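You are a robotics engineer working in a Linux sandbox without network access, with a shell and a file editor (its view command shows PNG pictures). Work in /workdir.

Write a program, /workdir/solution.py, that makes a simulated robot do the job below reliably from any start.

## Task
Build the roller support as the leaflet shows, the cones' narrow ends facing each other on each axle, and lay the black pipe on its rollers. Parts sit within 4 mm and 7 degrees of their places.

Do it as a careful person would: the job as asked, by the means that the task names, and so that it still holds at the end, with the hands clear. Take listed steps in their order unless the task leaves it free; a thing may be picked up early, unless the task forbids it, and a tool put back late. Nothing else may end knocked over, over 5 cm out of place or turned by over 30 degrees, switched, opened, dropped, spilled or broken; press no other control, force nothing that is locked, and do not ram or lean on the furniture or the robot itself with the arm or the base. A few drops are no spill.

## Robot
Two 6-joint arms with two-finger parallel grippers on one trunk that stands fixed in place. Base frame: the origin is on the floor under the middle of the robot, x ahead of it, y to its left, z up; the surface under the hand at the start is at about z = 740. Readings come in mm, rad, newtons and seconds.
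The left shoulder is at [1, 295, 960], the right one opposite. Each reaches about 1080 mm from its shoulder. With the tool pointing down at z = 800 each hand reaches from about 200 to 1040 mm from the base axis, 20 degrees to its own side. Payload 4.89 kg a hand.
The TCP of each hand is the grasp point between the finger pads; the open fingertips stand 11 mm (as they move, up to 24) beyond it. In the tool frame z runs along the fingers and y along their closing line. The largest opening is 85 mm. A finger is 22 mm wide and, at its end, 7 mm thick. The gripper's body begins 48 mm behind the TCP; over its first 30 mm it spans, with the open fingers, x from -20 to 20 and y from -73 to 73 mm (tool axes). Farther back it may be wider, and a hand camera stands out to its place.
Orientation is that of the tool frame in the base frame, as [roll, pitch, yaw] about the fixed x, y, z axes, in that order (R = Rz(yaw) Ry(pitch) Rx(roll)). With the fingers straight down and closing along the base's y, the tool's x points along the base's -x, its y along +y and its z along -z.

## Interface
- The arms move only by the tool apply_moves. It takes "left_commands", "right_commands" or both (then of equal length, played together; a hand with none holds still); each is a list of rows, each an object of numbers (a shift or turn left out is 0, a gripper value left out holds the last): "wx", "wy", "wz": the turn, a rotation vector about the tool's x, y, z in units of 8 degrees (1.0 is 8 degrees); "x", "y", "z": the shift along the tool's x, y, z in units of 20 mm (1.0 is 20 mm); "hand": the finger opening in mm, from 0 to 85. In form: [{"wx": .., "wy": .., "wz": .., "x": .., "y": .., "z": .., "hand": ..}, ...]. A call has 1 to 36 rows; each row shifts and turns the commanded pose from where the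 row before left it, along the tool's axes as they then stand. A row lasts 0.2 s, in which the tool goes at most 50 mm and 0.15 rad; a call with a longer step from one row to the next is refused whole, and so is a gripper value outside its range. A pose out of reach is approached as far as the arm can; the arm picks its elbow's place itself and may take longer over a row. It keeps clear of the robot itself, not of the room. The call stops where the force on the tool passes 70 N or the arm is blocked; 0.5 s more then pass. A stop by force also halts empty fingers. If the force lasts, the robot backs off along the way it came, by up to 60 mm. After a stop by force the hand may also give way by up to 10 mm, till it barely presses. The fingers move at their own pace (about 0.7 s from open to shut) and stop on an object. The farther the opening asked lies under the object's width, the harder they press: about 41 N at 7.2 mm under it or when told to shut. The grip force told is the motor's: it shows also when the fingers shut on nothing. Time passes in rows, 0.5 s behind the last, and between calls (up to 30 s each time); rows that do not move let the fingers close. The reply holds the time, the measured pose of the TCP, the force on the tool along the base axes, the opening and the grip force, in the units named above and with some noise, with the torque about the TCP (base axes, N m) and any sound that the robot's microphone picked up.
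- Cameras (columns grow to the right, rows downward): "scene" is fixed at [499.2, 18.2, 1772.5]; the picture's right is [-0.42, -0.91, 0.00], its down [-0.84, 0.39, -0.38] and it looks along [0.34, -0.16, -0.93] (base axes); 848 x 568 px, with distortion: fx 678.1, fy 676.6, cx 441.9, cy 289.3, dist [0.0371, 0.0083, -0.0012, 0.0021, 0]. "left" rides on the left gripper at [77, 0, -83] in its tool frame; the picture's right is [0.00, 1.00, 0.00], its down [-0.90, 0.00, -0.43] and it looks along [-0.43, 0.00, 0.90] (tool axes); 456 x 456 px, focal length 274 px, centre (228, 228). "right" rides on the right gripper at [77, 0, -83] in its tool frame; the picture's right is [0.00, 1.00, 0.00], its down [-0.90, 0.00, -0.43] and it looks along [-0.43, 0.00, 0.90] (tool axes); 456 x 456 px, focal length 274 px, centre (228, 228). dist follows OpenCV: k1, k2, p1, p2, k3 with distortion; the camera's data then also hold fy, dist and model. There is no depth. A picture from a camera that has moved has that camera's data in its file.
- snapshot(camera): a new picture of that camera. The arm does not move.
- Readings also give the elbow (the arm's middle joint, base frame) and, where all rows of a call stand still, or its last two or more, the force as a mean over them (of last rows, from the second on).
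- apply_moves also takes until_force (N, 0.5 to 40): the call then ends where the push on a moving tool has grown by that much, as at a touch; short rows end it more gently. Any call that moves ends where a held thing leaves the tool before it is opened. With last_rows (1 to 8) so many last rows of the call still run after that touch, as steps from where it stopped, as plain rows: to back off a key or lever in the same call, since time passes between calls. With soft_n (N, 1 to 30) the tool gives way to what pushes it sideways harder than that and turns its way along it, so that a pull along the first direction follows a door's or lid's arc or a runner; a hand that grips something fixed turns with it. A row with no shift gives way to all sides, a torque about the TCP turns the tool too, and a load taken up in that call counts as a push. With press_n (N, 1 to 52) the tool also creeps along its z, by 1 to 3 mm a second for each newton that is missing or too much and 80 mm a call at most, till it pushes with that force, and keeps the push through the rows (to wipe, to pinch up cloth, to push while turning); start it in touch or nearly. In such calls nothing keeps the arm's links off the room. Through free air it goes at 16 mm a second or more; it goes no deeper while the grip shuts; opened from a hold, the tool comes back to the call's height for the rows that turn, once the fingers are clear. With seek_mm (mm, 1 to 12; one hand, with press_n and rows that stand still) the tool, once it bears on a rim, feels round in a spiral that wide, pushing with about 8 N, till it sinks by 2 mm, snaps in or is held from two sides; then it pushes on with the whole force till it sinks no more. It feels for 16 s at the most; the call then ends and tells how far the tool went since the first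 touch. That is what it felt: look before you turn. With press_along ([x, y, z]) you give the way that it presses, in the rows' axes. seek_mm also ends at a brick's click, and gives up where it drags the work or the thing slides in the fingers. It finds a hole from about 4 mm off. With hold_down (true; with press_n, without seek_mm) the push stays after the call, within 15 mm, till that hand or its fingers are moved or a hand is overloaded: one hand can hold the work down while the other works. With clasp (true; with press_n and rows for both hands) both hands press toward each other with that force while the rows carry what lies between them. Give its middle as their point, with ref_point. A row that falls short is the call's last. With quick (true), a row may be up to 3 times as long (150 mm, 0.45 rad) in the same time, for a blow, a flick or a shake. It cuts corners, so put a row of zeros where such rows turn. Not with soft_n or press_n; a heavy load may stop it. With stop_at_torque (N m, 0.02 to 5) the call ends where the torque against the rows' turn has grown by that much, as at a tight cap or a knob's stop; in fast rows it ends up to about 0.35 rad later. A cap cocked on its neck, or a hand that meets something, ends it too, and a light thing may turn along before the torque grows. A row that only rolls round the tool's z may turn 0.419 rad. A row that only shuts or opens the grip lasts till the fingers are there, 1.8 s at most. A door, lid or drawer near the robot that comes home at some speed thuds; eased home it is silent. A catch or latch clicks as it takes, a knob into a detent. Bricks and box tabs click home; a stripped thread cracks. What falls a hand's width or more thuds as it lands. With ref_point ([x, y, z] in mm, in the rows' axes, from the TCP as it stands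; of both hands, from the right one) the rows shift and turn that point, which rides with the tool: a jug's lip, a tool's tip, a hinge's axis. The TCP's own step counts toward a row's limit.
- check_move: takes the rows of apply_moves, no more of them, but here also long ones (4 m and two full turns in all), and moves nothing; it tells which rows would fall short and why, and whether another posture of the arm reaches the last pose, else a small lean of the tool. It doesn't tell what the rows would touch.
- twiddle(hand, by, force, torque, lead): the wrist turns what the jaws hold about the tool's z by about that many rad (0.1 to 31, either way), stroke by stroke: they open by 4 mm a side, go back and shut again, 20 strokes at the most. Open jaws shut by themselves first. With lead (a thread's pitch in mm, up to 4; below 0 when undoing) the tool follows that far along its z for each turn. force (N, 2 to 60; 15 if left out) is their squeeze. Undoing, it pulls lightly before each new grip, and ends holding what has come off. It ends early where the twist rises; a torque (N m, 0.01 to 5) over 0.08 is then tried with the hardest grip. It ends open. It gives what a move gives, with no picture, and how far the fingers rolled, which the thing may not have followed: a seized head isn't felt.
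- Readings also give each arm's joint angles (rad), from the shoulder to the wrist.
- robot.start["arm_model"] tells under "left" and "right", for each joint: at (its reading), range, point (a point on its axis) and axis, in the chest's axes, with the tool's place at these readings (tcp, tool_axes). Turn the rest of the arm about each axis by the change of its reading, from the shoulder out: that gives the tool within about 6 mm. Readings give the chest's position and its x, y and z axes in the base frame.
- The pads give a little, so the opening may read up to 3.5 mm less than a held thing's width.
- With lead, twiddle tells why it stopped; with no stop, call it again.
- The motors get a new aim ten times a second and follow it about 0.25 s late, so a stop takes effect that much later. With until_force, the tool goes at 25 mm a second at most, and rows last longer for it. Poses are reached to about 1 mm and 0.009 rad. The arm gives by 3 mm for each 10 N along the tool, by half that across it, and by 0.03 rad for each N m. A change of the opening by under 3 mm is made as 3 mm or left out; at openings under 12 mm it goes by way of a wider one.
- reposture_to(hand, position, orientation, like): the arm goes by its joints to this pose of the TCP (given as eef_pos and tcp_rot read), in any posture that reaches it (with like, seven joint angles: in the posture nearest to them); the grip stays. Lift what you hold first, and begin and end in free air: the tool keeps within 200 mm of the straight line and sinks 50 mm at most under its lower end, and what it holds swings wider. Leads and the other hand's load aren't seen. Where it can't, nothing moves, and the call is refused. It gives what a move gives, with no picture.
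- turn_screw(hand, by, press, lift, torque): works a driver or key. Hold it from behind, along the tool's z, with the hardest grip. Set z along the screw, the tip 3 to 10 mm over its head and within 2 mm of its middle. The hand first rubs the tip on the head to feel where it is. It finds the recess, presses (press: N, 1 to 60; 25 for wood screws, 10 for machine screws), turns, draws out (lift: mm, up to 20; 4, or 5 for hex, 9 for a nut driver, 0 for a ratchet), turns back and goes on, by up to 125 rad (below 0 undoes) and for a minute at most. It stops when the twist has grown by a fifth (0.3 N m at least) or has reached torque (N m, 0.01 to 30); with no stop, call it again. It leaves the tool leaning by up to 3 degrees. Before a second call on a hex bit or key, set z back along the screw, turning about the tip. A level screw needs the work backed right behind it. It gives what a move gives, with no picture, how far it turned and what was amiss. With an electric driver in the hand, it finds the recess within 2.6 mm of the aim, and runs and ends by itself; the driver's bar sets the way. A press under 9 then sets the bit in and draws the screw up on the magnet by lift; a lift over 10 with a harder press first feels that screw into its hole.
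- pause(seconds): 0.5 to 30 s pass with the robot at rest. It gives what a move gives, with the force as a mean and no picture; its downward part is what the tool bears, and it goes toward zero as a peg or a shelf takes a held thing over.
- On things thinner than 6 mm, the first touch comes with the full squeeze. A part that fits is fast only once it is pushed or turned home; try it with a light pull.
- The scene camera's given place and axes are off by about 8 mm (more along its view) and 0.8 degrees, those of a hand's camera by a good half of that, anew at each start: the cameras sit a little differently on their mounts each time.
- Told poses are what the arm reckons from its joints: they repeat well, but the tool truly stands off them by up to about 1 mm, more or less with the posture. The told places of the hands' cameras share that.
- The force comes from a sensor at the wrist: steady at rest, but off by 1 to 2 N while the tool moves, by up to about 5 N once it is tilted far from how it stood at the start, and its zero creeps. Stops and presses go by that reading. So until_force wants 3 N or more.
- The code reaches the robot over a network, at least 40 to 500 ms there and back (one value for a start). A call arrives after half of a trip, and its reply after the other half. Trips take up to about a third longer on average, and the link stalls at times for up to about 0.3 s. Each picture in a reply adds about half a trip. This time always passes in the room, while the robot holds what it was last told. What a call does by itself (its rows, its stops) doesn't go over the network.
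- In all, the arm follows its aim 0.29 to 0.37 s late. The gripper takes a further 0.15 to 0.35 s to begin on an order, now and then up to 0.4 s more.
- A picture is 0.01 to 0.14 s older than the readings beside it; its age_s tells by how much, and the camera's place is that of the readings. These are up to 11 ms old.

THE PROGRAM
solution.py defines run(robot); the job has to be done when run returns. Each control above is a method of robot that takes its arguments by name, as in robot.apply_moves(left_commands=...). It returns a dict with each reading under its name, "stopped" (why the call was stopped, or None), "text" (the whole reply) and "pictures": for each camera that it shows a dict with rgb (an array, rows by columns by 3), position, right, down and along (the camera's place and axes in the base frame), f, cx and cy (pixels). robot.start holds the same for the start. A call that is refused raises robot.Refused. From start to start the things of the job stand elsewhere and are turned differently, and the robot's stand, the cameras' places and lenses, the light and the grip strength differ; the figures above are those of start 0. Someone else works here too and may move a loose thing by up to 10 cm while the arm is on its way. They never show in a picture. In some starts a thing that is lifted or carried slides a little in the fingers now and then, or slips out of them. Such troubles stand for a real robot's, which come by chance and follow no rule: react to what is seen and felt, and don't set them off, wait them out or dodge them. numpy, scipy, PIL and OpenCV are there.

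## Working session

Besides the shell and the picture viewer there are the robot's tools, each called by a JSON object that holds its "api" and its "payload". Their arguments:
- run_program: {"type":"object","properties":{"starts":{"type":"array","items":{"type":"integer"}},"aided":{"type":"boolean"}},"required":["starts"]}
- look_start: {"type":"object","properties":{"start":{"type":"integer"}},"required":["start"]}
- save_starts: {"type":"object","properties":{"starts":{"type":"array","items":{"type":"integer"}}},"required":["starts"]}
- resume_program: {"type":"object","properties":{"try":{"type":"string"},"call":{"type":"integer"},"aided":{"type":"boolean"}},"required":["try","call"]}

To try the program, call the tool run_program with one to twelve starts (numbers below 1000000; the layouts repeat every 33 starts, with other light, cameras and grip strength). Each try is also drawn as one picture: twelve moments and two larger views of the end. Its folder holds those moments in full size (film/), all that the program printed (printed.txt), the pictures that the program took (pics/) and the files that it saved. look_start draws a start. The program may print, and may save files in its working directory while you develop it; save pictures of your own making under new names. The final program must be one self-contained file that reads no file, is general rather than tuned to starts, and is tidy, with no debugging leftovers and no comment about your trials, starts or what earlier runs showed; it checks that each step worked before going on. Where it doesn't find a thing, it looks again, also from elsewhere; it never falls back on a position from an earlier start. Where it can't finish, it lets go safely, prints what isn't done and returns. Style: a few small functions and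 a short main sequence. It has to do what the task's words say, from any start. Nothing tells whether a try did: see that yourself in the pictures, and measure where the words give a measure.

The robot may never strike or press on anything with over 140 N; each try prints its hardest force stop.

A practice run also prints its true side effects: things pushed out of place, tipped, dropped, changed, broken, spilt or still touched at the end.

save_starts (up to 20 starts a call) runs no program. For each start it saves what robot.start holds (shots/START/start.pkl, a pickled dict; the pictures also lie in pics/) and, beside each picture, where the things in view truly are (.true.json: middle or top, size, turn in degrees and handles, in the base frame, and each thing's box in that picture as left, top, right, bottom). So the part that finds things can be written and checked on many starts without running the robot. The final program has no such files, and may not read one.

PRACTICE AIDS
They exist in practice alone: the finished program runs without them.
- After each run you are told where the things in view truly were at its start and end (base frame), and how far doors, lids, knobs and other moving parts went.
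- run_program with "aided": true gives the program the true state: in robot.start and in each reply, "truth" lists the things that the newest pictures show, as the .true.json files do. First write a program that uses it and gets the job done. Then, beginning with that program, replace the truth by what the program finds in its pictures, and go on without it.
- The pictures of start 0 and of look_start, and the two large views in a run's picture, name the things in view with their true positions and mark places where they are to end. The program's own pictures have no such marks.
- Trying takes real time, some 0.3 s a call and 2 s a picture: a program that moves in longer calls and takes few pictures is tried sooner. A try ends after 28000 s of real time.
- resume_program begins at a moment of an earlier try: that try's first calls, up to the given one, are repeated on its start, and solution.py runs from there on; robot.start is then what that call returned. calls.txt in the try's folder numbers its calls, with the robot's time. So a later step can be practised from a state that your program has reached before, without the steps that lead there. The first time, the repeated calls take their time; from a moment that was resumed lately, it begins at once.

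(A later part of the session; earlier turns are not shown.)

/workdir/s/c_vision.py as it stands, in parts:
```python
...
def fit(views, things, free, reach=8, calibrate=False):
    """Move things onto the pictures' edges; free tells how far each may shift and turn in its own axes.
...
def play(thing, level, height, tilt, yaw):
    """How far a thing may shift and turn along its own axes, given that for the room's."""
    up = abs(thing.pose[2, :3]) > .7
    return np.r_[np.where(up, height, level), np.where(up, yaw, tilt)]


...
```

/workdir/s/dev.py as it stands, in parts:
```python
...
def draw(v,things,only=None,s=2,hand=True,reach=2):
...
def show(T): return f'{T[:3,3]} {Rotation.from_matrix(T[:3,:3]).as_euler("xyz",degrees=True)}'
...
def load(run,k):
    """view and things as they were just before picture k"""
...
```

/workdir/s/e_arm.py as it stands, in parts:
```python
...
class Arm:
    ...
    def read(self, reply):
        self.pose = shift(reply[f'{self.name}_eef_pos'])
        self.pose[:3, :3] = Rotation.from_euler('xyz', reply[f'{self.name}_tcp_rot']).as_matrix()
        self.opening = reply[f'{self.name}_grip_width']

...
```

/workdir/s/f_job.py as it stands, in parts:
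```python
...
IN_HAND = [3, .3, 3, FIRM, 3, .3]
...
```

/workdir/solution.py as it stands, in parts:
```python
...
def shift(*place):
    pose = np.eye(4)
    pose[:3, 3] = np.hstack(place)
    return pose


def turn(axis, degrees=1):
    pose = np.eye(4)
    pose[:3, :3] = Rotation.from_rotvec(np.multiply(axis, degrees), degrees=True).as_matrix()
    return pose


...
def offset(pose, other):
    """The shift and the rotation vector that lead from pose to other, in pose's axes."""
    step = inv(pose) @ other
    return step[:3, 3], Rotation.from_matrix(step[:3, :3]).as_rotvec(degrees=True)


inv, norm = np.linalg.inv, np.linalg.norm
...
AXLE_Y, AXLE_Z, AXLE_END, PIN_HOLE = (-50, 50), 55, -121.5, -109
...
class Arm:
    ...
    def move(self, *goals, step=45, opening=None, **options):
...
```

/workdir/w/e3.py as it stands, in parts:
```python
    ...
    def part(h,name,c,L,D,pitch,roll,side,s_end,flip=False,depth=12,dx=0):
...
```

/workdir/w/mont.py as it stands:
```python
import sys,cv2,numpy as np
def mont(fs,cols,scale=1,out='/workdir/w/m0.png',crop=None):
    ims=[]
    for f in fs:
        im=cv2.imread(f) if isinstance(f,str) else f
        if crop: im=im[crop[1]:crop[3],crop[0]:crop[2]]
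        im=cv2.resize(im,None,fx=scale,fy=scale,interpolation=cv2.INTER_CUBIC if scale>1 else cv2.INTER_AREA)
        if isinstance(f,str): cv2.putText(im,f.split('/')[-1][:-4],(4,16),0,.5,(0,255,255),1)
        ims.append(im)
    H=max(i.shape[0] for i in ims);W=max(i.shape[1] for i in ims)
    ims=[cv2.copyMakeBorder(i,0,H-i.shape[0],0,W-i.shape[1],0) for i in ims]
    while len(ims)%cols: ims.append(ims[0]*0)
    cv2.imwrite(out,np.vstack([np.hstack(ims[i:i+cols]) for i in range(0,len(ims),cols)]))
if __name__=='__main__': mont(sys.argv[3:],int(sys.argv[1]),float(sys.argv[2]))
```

```bash
cd /workdir/runs; cut -c1-260 $(ls -d 0* | tail -1)/log.txt | head -90
```

```text
   5.6 c3   search p0 bench 0.7824933687002652 [ 903.1 -139.8  733.5   -0.1   -0.     0.4]  1.2s
  13.9 c7   fit p2 bench 0.92 [-8.9 -3.   1.3  0.   0.  -0.6]  mount [-3.2 -2.6 -6.7  0.5  0.1  0.5]
  13.9 c7   search p2 chair 0.8770718232044199 [ 861.8 -155.5  736.2    0.     0.    21.4] err[-3.  -2.5 -2.8] tilt0/0 1.7s
  13.9 c7   search p2 cheek 0.9658703071672355 [742.3 107.4 779.9  -0.    0.  -53.8] err[-1.4 -3.3 -4.3] tilt0/0 0.6s
  33.3 c13   fit p5 bench 0.87 [2.2 2.3 2.2 0.  0.  0.2]  | chair 0.89 [3.7 1.2 1.2 0.  0.  0.2] err[ 0.1 -0.3 -1.6] tilt0/0 | cheek 0.94 [-1.2  2.9  2.  -0.  -0.   0.1] err[ 0.2 -0.6 -2.3] tilt0/0 mount [-1.1  1.5 -6.8  0.6  0.1  0.5]
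  33.3 c13   fit p5 bench 0.89 [-0.   0.1  1.3  0.   0.   0. ]  | chair 0.89 [-0.   0.1  1.3  0.   0.   0. ] err[ 0.  -0.3 -0.3] tilt0/0 | cheek 0.95 [ 0.1 -0.3  1.4 -0.  -0.   0. ] err[ 0.  -0.9 -0.9] tilt0/0 mount [-1.2  1.7 -7.9  0.5  0.1  0.4]
  57.0 c20   fit p8 bench 0.87 [ 1.2 -0.4  1.   0.   0.  -0. ]  | chair 0.86 [ 1.  -1.4  0.  -0.   0.  -0.1] err[ 1.4 -1.  -0.3] tilt0/0 | cheek 0.97 [ 1.1  0.6 -0.2  0.   0.  -0. ] err[ 1.2 -1.4 -1.1] tilt0/0 mount [ 0.3 -1.5 -1.2 -0.5 -0.6 -0. ]
  57.0 c20   fit p8 bench 0.88 [0.2 0.1 0.3 0.  0.  0.1]  | chair 0.82 [ 0.2 -0.1  0.2 -0.   0.   0.1] err[ 1.7 -1.1 -0.1] tilt0/0 | cheek 0.97 [ 0.  -0.1  0.2  0.   0.   0.1] err[ 1.1 -1.4 -0.8] tilt0/0 mount [ 0.3 -1.4 -1.4 -0.5 -0.5 -0.1]
  57.0 c20 PLAN sleeve right cost 1.7 from [ 888.9 -323.8  794.3] to [ 876.4 -203.7  793.9] held [-6.   0.  12.7] axis [-1.  0.  0.]
  69.1 c23   fit p9 sleeve 0.71 [ 0.3  0.  -0.   0.   0.   0.1] err[-0.5 -0.1 -1. ] tilt90/90 | bench 0.86 [-1.7  0.6 -1.4  0.   0.   0. ]  
  79.5 c29   fit p10 sleeve 0.61 [ 0.1 -0.3 -0.1  0.  -0.2 -0. ] err[ 1.   0.2 -1.9] tilt90/90 | chair 0.60 [ 0.1  1.8 -1.  -0.  -0.   0.2] err[ 1.2  0.4 -1.1] tilt0/0 
  83.5 c31   fit p11 sleeve 0.63 [ 0.3  0.2 -0.2  0.   0.4  0. ] err[ 0.4  0.4 -1.8] tilt90/90 
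  92.6 c33   slide left 0.6 F [-5.1, -0.9, -0.6]
  98.0 c37   fit p12 sleeve 0.61 [ 0.3  0.2 -0.  -0.   0.   0. ] err[-0.5 -0.7  0.1] tilt90/90 | chair 0.80 [-1.2 -0.6  0.8 -0.   0.  -0.1] err[ 0.2 -0.4 -0.3] tilt0/0 
  98.0 c37 PLAN sleeve left cost 2.2 from [887.1  42.9 792.3] to [ 838.2 -110.   793.7] held [-5.9  0.  13.5] axis [-1.   0.   0.1]
 108.4 c40   fit p13 sleeve 0.70 [ 0.6  0.  -0.  -0.  -0.   0. ] err[ 1.7 -0.3 -1.8] tilt90/90 | bench 0.72 [ 1.9 -0.2 -0.1 -0.  -0.   0. ]  
 119.4 c46   fit p14 sleeve 0.53 [-1.6 -0.2  1.9 -0.   0.6  0. ] err[ 1.  -0.4 -0.9] tilt90/91 | chair 0.50 [ 2.9 -0.7 -0.1  0.  -0.   0.2] err[ 3.3 -0.2 -0.4] tilt0/0 
 123.8 c48   fit p15 sleeve 0.61 [ 0.2 -0.2 -0.6 -0.   0.1  0. ] err[ 0.8 -0.9 -1. ] tilt91/90 
 132.0 c49   STOP left stopped in row 36 (left hand): the force on the tool changed by as much as was asked; the commanded pose now l [832.0, -109.9, 804.4] F [-1.8, 0.0, 0.3] w 23.3
 132.0 c49   slide left 1.9 F [-1.8, 0.0, 0.3]
 136.9 c53   fit p16 sleeve 0.52 [ 1.7 -0.1 -0.   0.   0.  -0. ] err[ 1.4 -1.  -0.3] tilt90/90 | chair 0.76 [-1.4  0.5 -0.2 -0.   0.   0. ] err[ 1.8 -0.3 -0.6] tilt0/0 
 136.9 c53 PLAN cone right cost 0.0 from [ 883.1 -385.4  793. ] to [ 854.4 -211.6  793.4] held [10.   0.   5.4] axis [-1.  0.  0.]
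 145.7 c56   fit p17 cone 0.74 [-0.2 -0.   0.1  0.  -0.1  0. ] err[ 0.5 -0.6 -1.2] tilt90/90 | bench 0.89 [-1.5 -0.2 -0.3 -0.   0.  -0. ]  
 156.5 c62   fit p18 cone 0.61 [ 0.5 -0.1 -1.7  0.  -0.2 -0. ] err[ 0.9  0.3 -3.3] tilt90/89 | chair 0.76 [-0.4  1.2 -1.7 -0.   0.  -0.4] err[ 0.8  1.1 -2.3] tilt0/0 
 161.1 c64   fit p19 cone 0.66 [-0.1 -0.   0.5  0.  -0.3  0. ] err[ 0.7 -0.5 -2.3] tilt90/90 
 163.2 c65   STOP right stopped in row 7 (right hand): the force on the tool changed by as much as was asked; the commanded pose now l [770.6, -243.3, 797.6] F [0.7, -0.2, 0.8] w 49.6
 163.2 c65   slide left 98.7 F [0.7, -0.2, 0.8]
 166.2 c67   fit p20 cone 0.65 [-0.2 -0.2  0.2  0.   0.1 -0. ] err[ 0.7 -0.2 -2.6] tilt89/90 | chair 0.68 [ 0.2  1.  -0.2  0.   0.   0.3] err[ 0.8  1.8 -2.5] tilt0/0 
 170.8 c69   fit p21 cone 0.65 [ 0.   0.1 -0.3 -0.  -0.1 -0. ] err[ 0.3 -0.3 -2.9] tilt90/90 
 172.9 c70   STOP right stopped in row 7 (right hand): the force on the tool changed by as much as was asked; the commanded pose now l [770.7, -243.5, 797.4] F [1.7, -1.0, 2.2] w 49.6
 172.9 c70   slide left 99.3 F [1.7, -1.0, 2.2]
 175.9 c72   fit p22 cone 0.64 [ 0.3  0.2 -0.2  0.  -0.   0. ] err[ 1.   0.5 -3.1] tilt89/90 | chair 0.67 [ 0.3  0.4 -0.3  0.   0.   0.1] err[ 0.9  2.2 -2.8] tilt0/0 
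 180.5 c74   fit p23 cone 0.65 [-0.1  0.2 -0.1  0.   0.   0. ] err[ 0.3  0.3 -2.8] tilt89/90 
 182.5 c75   STOP right stopped in row 6 (right hand): the force on the tool changed by as much as was asked; the commanded pose now l [770.0, -243.3, 797.0] F [-0.6, -2.5, 1.6] w 49.6
 182.5 c75   slide left 100.1 F [-0.6, -2.5, 1.6]
 185.4 c76  TROUBLE in put Trouble ['the cone did not go home']
 189.4 c77   SOUND ['heard: thud']
```

```bash
cd /workdir/s && cat > t5.py <<'EOF'
exec(open('/workdir/s/dev.py').read())
ims=[]
for k in (10,14,18):
    v,T=load(13,k);chair=[t for t in T if t.kind=='chair'][0];part=[t for t in T if t.holder is v.arm][0]
    fit([v],T,{chair:play(chair,5,1,1e-3,3),part:IN_HAND});ims.append(draw(v,T,[chair,part],s=3,hand=False)[120:1120,380:1000]);print(v.arm.white)
mont(ims,3)
EOF
python3 t5.py
```

```text
[1.01 0.99 1.  ]
[1. 1. 1.]
[1.01 0.99 1.  ]
```

View /workdir/w/m0.png

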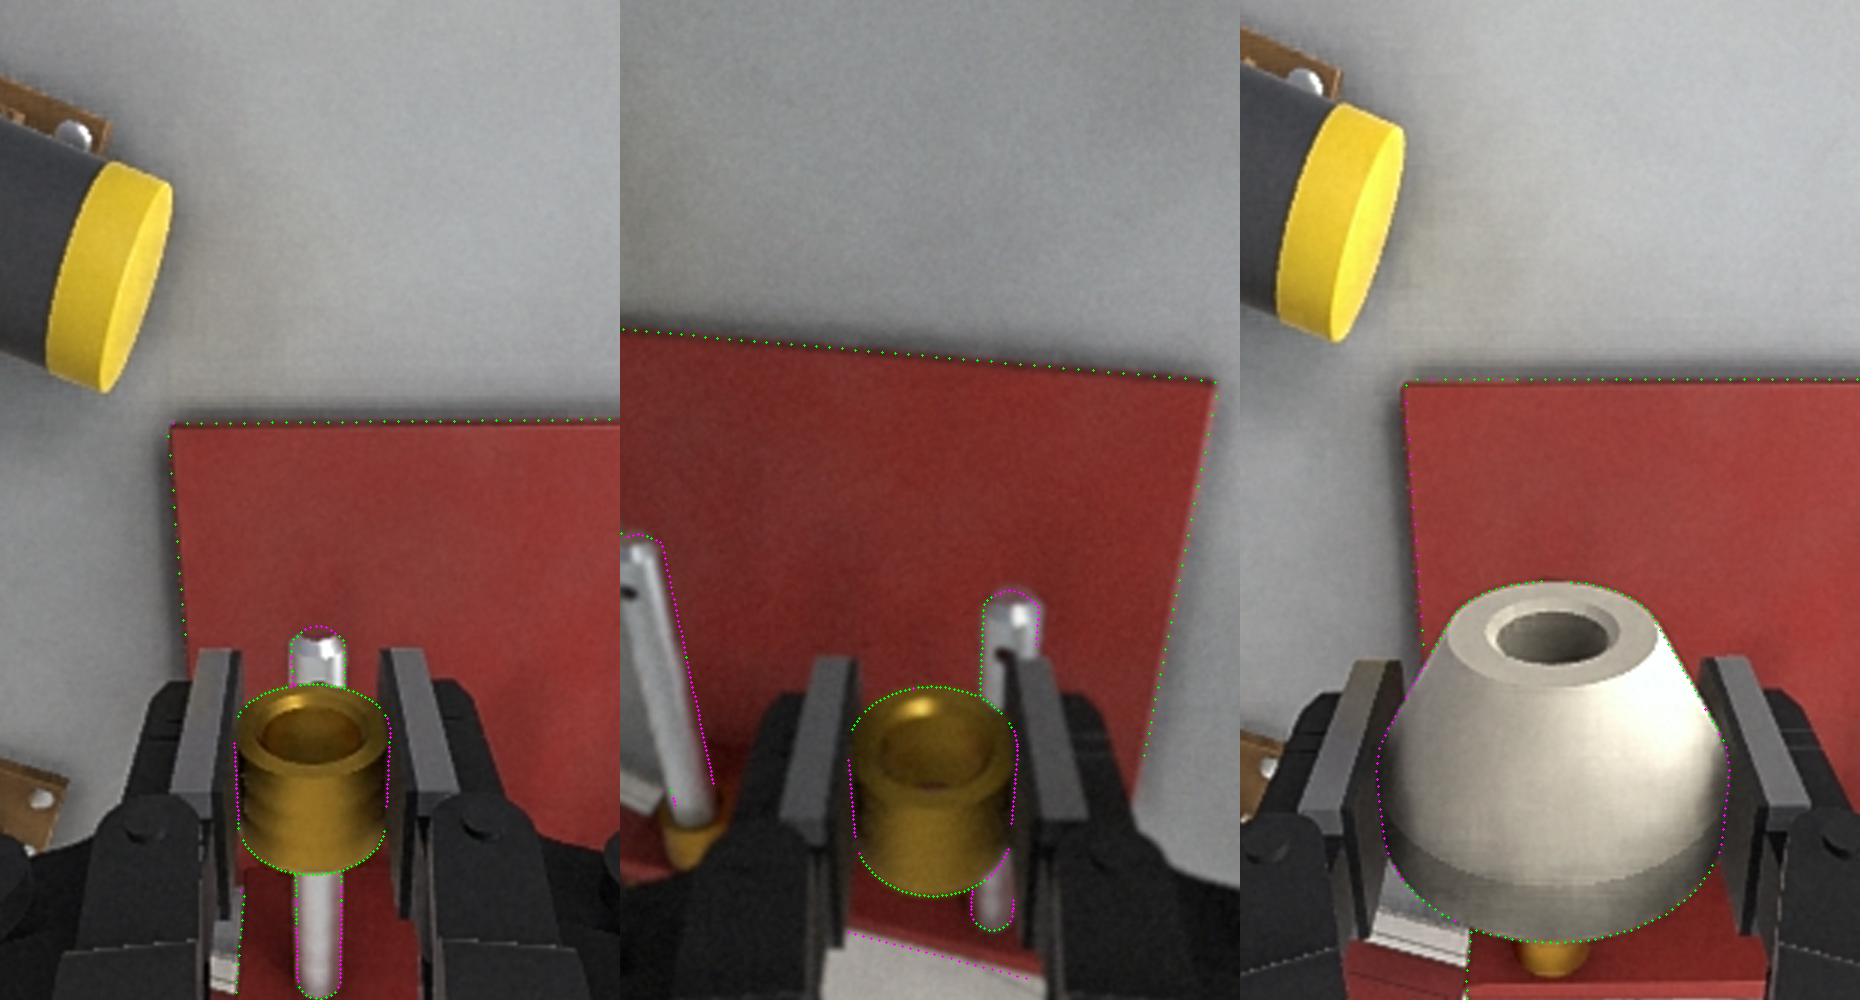

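```bash
cd /workdir/s && sed -n 62,66p ../runs/013_start0/calls.txt | cut -c1-150; cat > t6.py <<'EOF'
exec(open('/workdir/s/dev.py').read())
v,T=load(13,18);part=[t for t in T if t.holder is v.arm][0]
chair=shift(864.9,-152.2,740)@turn(Z,21.7)
tool=chair@shift(AXLE_END-5-15,-50,55)@inv(part.local)
print(show(tool),show(v.arm.pose))
src=''.join(open(f).read() for f in sorted(glob.glob('[a-e]_*.py')))
src+=f'''
np.set_printoptions(precision=1,suppress=True)
def run(robot):
    arm=Arm(robot,'right');E=np.array({tool.tolist()});C=np.array({chair[:3,:3].tolist()});last={{}}
    f=robot.apply_moves
    def g(**k): last['r']=f(**k);return last['r']
    robot.apply_moves=g
    for name,kw in (('hard15',dict(until_force=15)),('soft2',dict(until_force=15,soft_n=2)),('soft4',dict(until_force=15,soft_n=4))):
        for dy,dz in ((0,0),(1.5,0),(-1.5,0),(0,1.5),(0,-1.5),(3,0),(0,3),(0,-3),(-3,3)):
            e=shift(C@[0,dy,dz])@E;arm.move(e,step=10)
            ok=arm.move(shift(C@[20,0,0])@e,step=1.5,**kw);r=last['r']
            print(name,dy,dz,'free' if not r['stopped'] else 'STOP',C.T@(arm.pose-E)[:3,3],offset(E,arm.pose)[1],C.T@r['right_force'])
            arm.aim=arm.pose;arm.move(shift(C@[-(C.T@(arm.pose-E)[:3,3])[0],0,0])@arm.pose,step=3)
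'''
open('../solution.py','w').write(src)
EOF
python3 t6.py
```

```text
62 156.6 s snapshot
63 161.1 s apply_moves
64 161.2 s snapshot
65 163.2 s apply_moves
66 166.2 s apply_moves
[ 761.45 -247.2   799.23] [ 179.7    -0.08 -158.26] [ 762.9 -248.   878.7] [ 179.79    0.23 -158.19]
```

{"api": "resume_program", "payload": {"try": "013_start0", "call": 63, "aided": true}}

```text
start 0: the program ran to its end; ended at 355 s after 81 calls; force stops 0; side effects: rs cone1 is still touched; picture: runs/014_start0/film.png
truly, at the start (base frame, mm): roller chair middle [796.0, -180.0, 774.0], turned -68.0 degrees; spacer sleeve middle [888.0, 247.0, 794.0], turned -90.0 degrees; cone roller middle [881.0, 185.0, 794.0], turned -90.0 degrees; cone roller middle [881.0, 105.0, 794.0], turned -90.0 degrees; spacer sleeve middle [888.0, 43.0, 794.0], turned -90.0 degrees; linch pin middle [690.0, 250.0, 774.0], turned -90.0 degrees; spacer sleeve middle [888.0, -323.0, 794.0], turned -90.0 degrees; cone roller middle [881.0, -385.0, 794.0], turned -90.0 degrees; cone roller middle [881.0, -465.0, 794.0], turned -90.0 degrees; spacer sleeve middle [888.0, -527.0, 794.0], turned -90.0 degrees; linch pin middle [750.0, 250.0, 774.0], turned -90.0 degrees; front cheek middle [755.0, 119.0, 769.0], turned 126.0 degrees; heating pipe middle [716.0, -410.0, 770.0], turned -180.0 degrees
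truly, at the end (base frame, mm): roller chair middle [797.0, -180.0, 774.0], turned -68.0 degrees; spacer sleeve middle [888.0, 247.0, 794.0], turned -90.0 degrees; cone roller middle [881.0, 185.0, 794.0], turned -90.0 degrees; cone roller middle [881.0, 105.0, 794.0], turned -90.0 degrees; spacer sleeve middle [838.0, -109.0, 794.0], turned -68.0 degrees; linch pin middle [690.0, 250.0, 774.0], turned -90.0 degrees; spacer sleeve middle [876.0, -202.0, 794.0], turned -68.0 degrees; cone roller middle [753.0, -253.0, 798.0], turned -68.0 degrees; cone roller middle [881.0, -465.0, 794.0], turned -90.0 degrees; spacer sleeve middle [888.0, -527.0, 794.0], turned -90.0 degrees; linch pin middle [750.0, 250.0, 774.0], turned -90.0 degrees; front cheek middle [755.0, 119.0, 769.0], turned 126.0 degrees; heating pipe middle [716.0, -410.0, 770.0], turned -180.0 degrees; leaflet middle [1042.0, -140.0, 873.0], turned -90.0 degrees
hard15 0 0 free [20.4 -0.2 -0.7] [-0.2  0.2  0.2] [ 0.4 -0.5 -0.6]
hard15 1.5 0 free [19.5  0.3 -0.7] [-0.1  0.3  0.2] [-1.5 -4.1 -2.1]
hard15 -1.5 0 free [19.4 -0.3 -0.5] [ 0.2 -0.1  0.2] [-2.4 -0.  -6. ]
hard15 0 1.5 free [18.9 -0.4 -0.5] [-0.2 -0.3 -0.4] [-2.5 -0.2 -7.9]
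hard15 0 -1.5 free [19.3  0.1 -2. ] [0.2 0.  0.2] [-0.1 -0.8 -0.3]
hard15 3 0 free [18.8  0.4 -1. ] [0.1 0.  0.1] [-3.3 -7.8 -1.8]
hard15 0 3 free [18.5 -0.6 -0.5] [-0.1  0.2 -0.1] [-3.  -0.7 -8.9]
hard15 0 -3 free [19.2 -0.3 -2. ] [-0.   0.  -0.1] [-1.2 -1.5  2.5]
hard15 -3 3 STOP [ 6.7 -2.7  2.5] [-0.  -0.1 -0.1] [ 0.   0.1 -0.4]
soft2 0 0 free [19.2 -0.2 -0.9] [0.2 0.3 0.3] [-1.2 -0.8 -4. ]
soft2 1.5 0 free [19.6 -0.4 -0.9] [-0.2 -0.1 -0.2] [-1.4 -0.5 -2.7]
soft2 -1.5 0 free [19.5 -1.1 -1.1] [-0.2 -0.1  0.3] [-0.6  1.7 -1.3]
soft2 0 1.5 free [19.  -0.2 -1.1] [ 0.1  0.1 -0.1] [-1.7 -0.1 -0.9]
soft2 0 -1.5 free [18.8 -0.  -1.3] [-0.2 -0.2 -0.2] [ 0.  -0.8 -0.2]
soft2 3 0 free [19.1 -0.1 -1.3] [ 0.2  0.2 -0.2] [-1.5 -2.3 -2.8]
soft2 0 3 free [19.1 -0.9 -0.8] [-0.2 -0.2  0.3] [-0.3  1.3 -3.7]
soft2 0 -3 free [19.3 -0.1 -1.6] [ 0.2  0.1 -0.2] [-0.7 -1.5 -0.1]
soft2 -3 3 free [19.5 -1.  -1. ] [ 0.2  0.1 -0.2] [ 0.4 -0.4 -3.8]
soft4 0 0 free [18.2 -0.2 -1. ] [-0.2 -0.2 -0.2] [-2.  -3.3 -2.9]
soft4 1.5 0 free [19.4 -0.2 -1.3] [0.2 0.1 0.3] [-1.6 -2.6 -2.4]
soft4 -1.5 0 free [18.8 -0.8 -0.9] [-0.2 -0.1 -0.2] [-2.  -0.1 -3.5]
soft4 0 1.5 free [19.3 -0.7 -0.8] [-0.2 -0.1 -0.2] [-2.9 -1.  -6.1]
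soft4 0 -1.5 free [19.1 -0.3 -1.2] [0.1 0.3 0.3] [-2.3 -2.1 -3.7]
soft4 3 0 STOP [11.2 -0.1 -1. ] [ 0.4 -0.1  0.2] [ 0.4 -3.1 -1.2]
soft4 0 3 free [18.3 -0.5 -0.7] [-0.1  0.  -0.2] [-2.3 -0.9 -5.3]
soft4 0 -3 free [20.3 -0.1 -1.5] [-0.  -0.1  0.2] [-0.6 -0.7 -0.4]
soft4 -3 3 free [18.4 -1.5 -0.9] [-0.   0.   0.2] [-2.9  0.2 -5.4]
```

```bash
cd /workdir/s; wc -l *.py; cat mk.sh; cat a_geom.py b_models.py
```

```text
   88 a_geom.py
  158 b_models.py
  220 c_vision.py
  137 d_plan.py
   48 dev.py
   42 dimfit.py
   50 e_arm.py
  210 f_job.py
    7 pv.py
   15 t1.py
   51 t2.py
   11 t3.py
    2 t4.py
    6 t5.py
   21 t6.py
   67 wrap.py
 1133 total
#!/bin/sh
cd /workdir/s; cat a_*.py b_*.py c_*.py d_*.py e_*.py f_*.py > ../solution.py; [ "$1" = final ] || cat wrap.py >> ../solution.py; python3 -c "import ast;ast.parse(open('../solution.py').read())"; wc -l ../solution.py
"""Build the roller support and lay the pipe on its rollers.

Every thing is modelled as a few convex solids. The same models are fitted to the hand
cameras' pictures and used to choose grips and paths. Lengths are in mm, angles in degrees,
and a pose is a 4 x 4 matrix in the base frame.
"""
from collections import namedtuple
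from functools import cache
from itertools import product

import cv2
import numpy as np
from scipy.ndimage import gaussian_filter1d
from scipy.spatial import ConvexHull
from scipy.spatial.transform import Rotation

X, Y, Z = np.eye(3)
TABLE = 740


class Trouble(Exception):
    """A step did not work."""


# ---------------------------------------------------------------- poses

def shift(*place):
    pose = np.eye(4)
    pose[:3, 3] = np.hstack(place)
    return pose


def turn(axis, degrees=1):
    pose = np.eye(4)
    pose[:3, :3] = Rotation.from_rotvec(np.multiply(axis, degrees), degrees=True).as_matrix()
    return pose


def apply(pose, points):
    return points @ pose[:3, :3].T + pose[:3, 3]


def unit(vectors):
    return vectors / np.maximum(np.linalg.norm(vectors, axis=-1, keepdims=True), 1e-9)


def offset(pose, other):
    """The shift and the rotation vector that lead from pose to other, in pose's axes."""
    step = inv(pose) @ other
    return step[:3, 3], Rotation.from_matrix(step[:3, :3]).as_rotvec(degrees=True)


inv, norm = np.linalg.inv, np.linalg.norm
DOWN = turn(Y, 180)


# ---------------------------------------------------------------- shapes

class Solid:
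    """A convex body of one paint."""
    BEVELS = unit(np.array([d for d in product((-1, 0, 1), repeat=3) if any(d)]))

    def __init__(self, paint, corners):
        self.paint, self.corners = paint, np.array(corners, float)
        faces = ConvexHull(self.corners).equations[:, :3]
        self.normals = np.unique(np.vstack([faces, self.BEVELS]).round(5), axis=0)
        self.limits = (self.corners @ self.normals.T).max(0)
        self.low, self.high = self.corners.min(0), self.corners.max(0)

    def hit(self, origin, rays):
        """How far each ray runs before it enters the body."""
        slope = rays @ self.normals.T
        reach = (self.limits - self.normals @ origin) / np.where(slope == 0, 1e-9, slope)
        enter = np.where(slope < 0, reach, -np.inf).max(1)
        leave = np.where(slope < 0, np.inf, reach).min(1)
        return np.where((0 < enter) & (enter < leave), enter, np.inf)


def box(paint, xs, ys, zs):
    return Solid(paint, list(product(xs, ys, zs)))


def lathe(paint, profile, y=0, z=0):
    """A turned body along x; its profile is pairs of x and radius."""
    angles = np.arange(32) * np.pi / 16
    return Solid(paint, [(x, y + r * np.cos(a), z + r * np.sin(a)) for x, r in profile for a in angles])


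AXLE_Y, AXLE_Z, AXLE_END, PIN_HOLE = (-50, 50), 55, -121.5, -109
PEG_Y, PEG_Z = {'sleeve': (-387, -183, 183, 387), 'cone': (-325, -245, 245, 325)}, 55
HALF_LENGTH, SAG = {'sleeve': 9, 'cone': 15}, .6


def bench_shape():
    """The racks, the pin block and the pipe's cradle, from the table top midway between the racks."""
    solids = []
    for side in (-1, 1):
        solids += [box('wood', (12.5, 24.5), (side * 165, side * 405), (6, 66)),
                   box('wood', (-11.3, 28.3), (side * 150.2, side * 419.8), (1, 6))]
    solids += [box('wood', (-236.3, -116.7), (368.2, 411.8), (1, 6)), box('wood', (-221.3, -131.7), (376, 404), (6, 34)),
               box('wood', (-211, -151), (-349.8, -190.2), (1, 6))]
    for kind, places in PEG_Y.items():
        end = -2 * HALF_LENGTH[kind] - 2
        for y in places:
            solids += [lathe('wood', [(0, 6.5), (end + 2, 6.5), (end, 4.5)], y, PEG_Z),
                       lathe('wood', [(0, 9.5), (12.5, 9.5)], y, PEG_Z)]
    return solids


SHAPES = {
    'bench': bench_shape(),
    'room': [box('table', (-290, 240), (-505, 457), (-40, 0)), box('paper', (-200, 400), (495, 900), (-700, 1200)),
             box('paper', (-1200, 400), (-700, -508), (-700, 1200)), box('paper', (246, 400), (-700, 900), (-700, 1200)),
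             Solid('paper', [(x, y, z) for x, z in ((52, 0), (204, 255), (240, 0)) for y in (-217, 217)])],
    'chair': [box('red', (-158.8, 11), (-90, 90), (1, 10)), box('red', (0, 8), (-75, 75), (10, 69))]
             + [lathe('steel', [(0, 6.5), (AXLE_END + 3, 6.5), (AXLE_END, 3.5)], y, AXLE_Z) for y in AXLE_Y],
    'sleeve': [lathe('brass', [(-9, 12), (9, 12)])],
    'cone': [lathe('cream', [(-15, 14), (5, 25), (15, 25)])],
    'cheek': [box('red', (-75, 75), (-3, 3), (-44.5, 14)), box('red', (-75, 75), (3, 31), (-44.5, -40))],
    'pin': [lathe('blue', [(-24.5, 6), (-21.5, 8), (-8.5, 8)]), lathe('mirror', [(-8.5, 4), (.5, 4)]),
            lathe('mirror', [(.5, 2.2), (20, 2.2), (24.5, 1)])],
    'pipe': [lathe('yellow', [(end * 88, 24.4), (end * 100.2, 24.4)]) for end in (-1, 1)]
            + [lathe('black', [(-88, 23.8), (88, 23.8)])],
}


class Thing:
    """A part, or a place for one. It rides on its holder; a shift by way (holder's axes) frees it from there."""

    def __init__(self, kind, local, holder=None, way=(0, 0, 0), solids=None):
        self.kind, self.local, self.holder, self.way = kind, local, holder, np.array(way, float)
        self.solids = solids or SHAPES[kind]
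        self.corners = np.vstack([solid.corners for solid in self.solids])

    @property
    def pose(self):
        return self.holder.pose @ self.local if self.holder else self.local

    @property
    def way_out(self):
        return self.holder.pose[:3, :3] @ self.way if self.holder else self.way

    def settle(self, pose, holder=None, way=(0, 0, 0)):
        self.local, self.holder, self.way = inv(holder.pose) @ pose if holder else pose, holder, np.array(way, float)


def on_peg(bench, kind, peg_kind, y):
    half = HALF_LENGTH[kind]
    return Thing(kind, shift(-half, y, PEG_Z - SAG), bench, (-2 * HALF_LENGTH[peg_kind] - 7, 0, 0))


def stock(bench):
    """The parts in their holders."""
    return ([on_peg(bench, kind, kind, y) for kind, places in PEG_Y.items() for y in places]
            + [Thing('pin', shift(x, 390, 34.5) @ turn(Y, 90), bench, (0, 0, 30)) for x in (-206.5, -146.5)]
            + [Thing('pipe', shift(-181, -270, 29.5) @ turn(Z, 90), bench)])


def leaflet(chair):
    """The parts' places on the chair, in the leaflet's order."""
    seats = []
    for kind, x, flip in (('sleeve', -9, 0), ('cone', -33, 0), ('cone', -63, 180), ('sleeve', -87, 0)):
        way = (AXLE_END - 5 - HALF_LENGTH[kind] - x, 0, 0)
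        seats += [Thing(kind, shift(x, y, AXLE_Z) @ turn(Z, flip), chair, way) for y in AXLE_Y]
    seats.append(Thing('cheek', shift(-99, 0, AXLE_Z + .7) @ turn(Z, 90), chair, (AXLE_END - 8 + 99, 0, 0)))
    seats += [Thing('pin', shift(PIN_HOLE, y, AXLE_Z + 7) @ turn(Y, 90), chair, (0, 0, 29)) for y in AXLE_Y]
    seats.append(Thing('pipe', shift(-48, 0, AXLE_Z + 40.7) @ turn(Z, 90), chair, (0, 0, 12)))
    return seats


# ---------------------------------------------------------------- the hand's and the arm's shape

def fingertip(opening):
    """How far the fingertips stand beyond the TCP."""
    return 24 - 13 * (opening / 85) ** 3


def finger_sections(opening):
    """Rows of z, half width in x, inner y and outer y, from the body to the tip."""
    tip, half = fingertip(opening), opening / 2
    return np.array([(-80, 20, 0, 73), (-58, 20, 0, 62 + half / 4), (-57, 20, 12 + half / 4, 61 + half / 4),
                     (tip - 43, 15, half + 1, half + 29), (tip - 37, 13, half, half + 13),
                     (tip - 6, 11, half, half + 12.5), (tip, 11, half, half + 7)])


def hand_shape(opening):
    rows = finger_sections(opening)
    return [Solid('hand', [(s * (x + 1), side * y, z) for z, x, *ys in rows[i:i + 2] for y in ys for s in (-1, 1)])
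            for i in (0, 2, 3, 4, 5) for side in (-1, 1)]


def hand_points(poses, opening):
    """Points on the fingers' edges at each tool pose."""
    rows = finger_sections(opening)
    heights = np.r_[-80:rows[3, 0]:9, np.linspace(rows[3, 0], rows[5, 0], 10), rows[6, 0]]
    sections = np.transpose([np.interp(heights, rows[:, 0], column) for column in rows.T])
    points = [(s * x, side * y, z, 1) for z, x, inner, outer in sections for side in (-1, 1)
              for s, y in ((-1, inner), (-1, outer), (0, outer), (1, outer), (1, inner))]
    return np.array(points) @ poses[..., :3, :].swapaxes(-1, -2)


def limbs(side, poses):
    """For tool poses: balls (x, y, z, radius) that cover the forearm, the wrist and the camera,
    the reach to spare, and the angle of the last joint."""
    place, x, z = poses[..., :3, 3], poses[..., :3, 0], poses[..., :3, 2]
    base, flange = np.array([60, 420 * side, 960]), place - 242 * z
    east, north = (flange - base)[..., 0], (flange - base)[..., 1]
    heading = np.arctan2(north, east) + side * np.arcsin(134 / np.maximum(np.hypot(east, north), 135))
    out = np.cos(heading)[..., None] * X + np.sin(heading)[..., None] * Y
    across = np.cross(Z, out)
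    pivot = unit(np.cross(z, across))
    knuckle = flange - 100 * pivot
    wrist = knuckle + 127 * side * across
    far, high = ((wrist - base) * out).sum(-1), (wrist - base)[..., 2]
    span = np.hypot(far, high)
    rise = np.arctan2(high, far) + np.arccos(np.clip((425 ** 2 - 392 ** 2 + span ** 2) / (850 * span), -1, 1))
    elbow = base + 425 * (np.cos(rise)[..., None] * out + np.sin(rise)[..., None] * Z) - 7 * side * across
    links = [(elbow, wrist, 44, 9), (wrist + 20 * side * across, knuckle - 20 * pivot, 44, 4),
             (knuckle, flange - 20 * z, 44, 3), (flange, place - 105 * z, 42, 4),
             (place + 85 * x - 95 * z, place + 40 * x - 130 * z, 25, 3), (place - 44 * x - 100 * z,) * 2 + (26, 1)]
    balls = [np.concatenate([a + (b - a) * t, np.full_like(a[..., :1], radius)], -1)
             for a, b, radius, count in links for t in np.linspace(0, 1, count)]
    roll = np.degrees(np.arctan2((np.cross(x, pivot) * z).sum(-1), -(pivot * x).sum(-1)))
    return np.stack(balls, -2), 817 - span, roll


def gap(points, things, radius=0, within=6):
    """The least distance from things to each set of points, or of balls round them."""
    columns = np.ascontiguousarray(points.reshape(-1, 3).T)
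    radius = np.broadcast_to(radius, points.shape[:-1]).ravel()
    least, margin = np.full(len(radius), float(within)), radius.max(initial=0) + within

    def near(columns, corners):
        low, high = corners.min(0)[:, None] - margin, corners.max(0)[:, None] + margin
        return np.flatnonzero(((columns > low) & (columns < high)).all(0))

    for thing in things:
        rough = near(columns, apply(thing.pose, thing.corners))
        local = thing.pose[:3, :3].T @ (columns[:, rough] - thing.pose[:3, 3:])
        for solid in thing.solids:
            close = near(local, solid.corners)
            distance = (solid.normals @ local[:, close] - solid.limits[:, None]).max(0) - radius[rough[close]]
            least[rough[close]] = np.minimum(least[rough[close]], distance)
    return least.reshape(points.shape[:-1]).min(-1)
```

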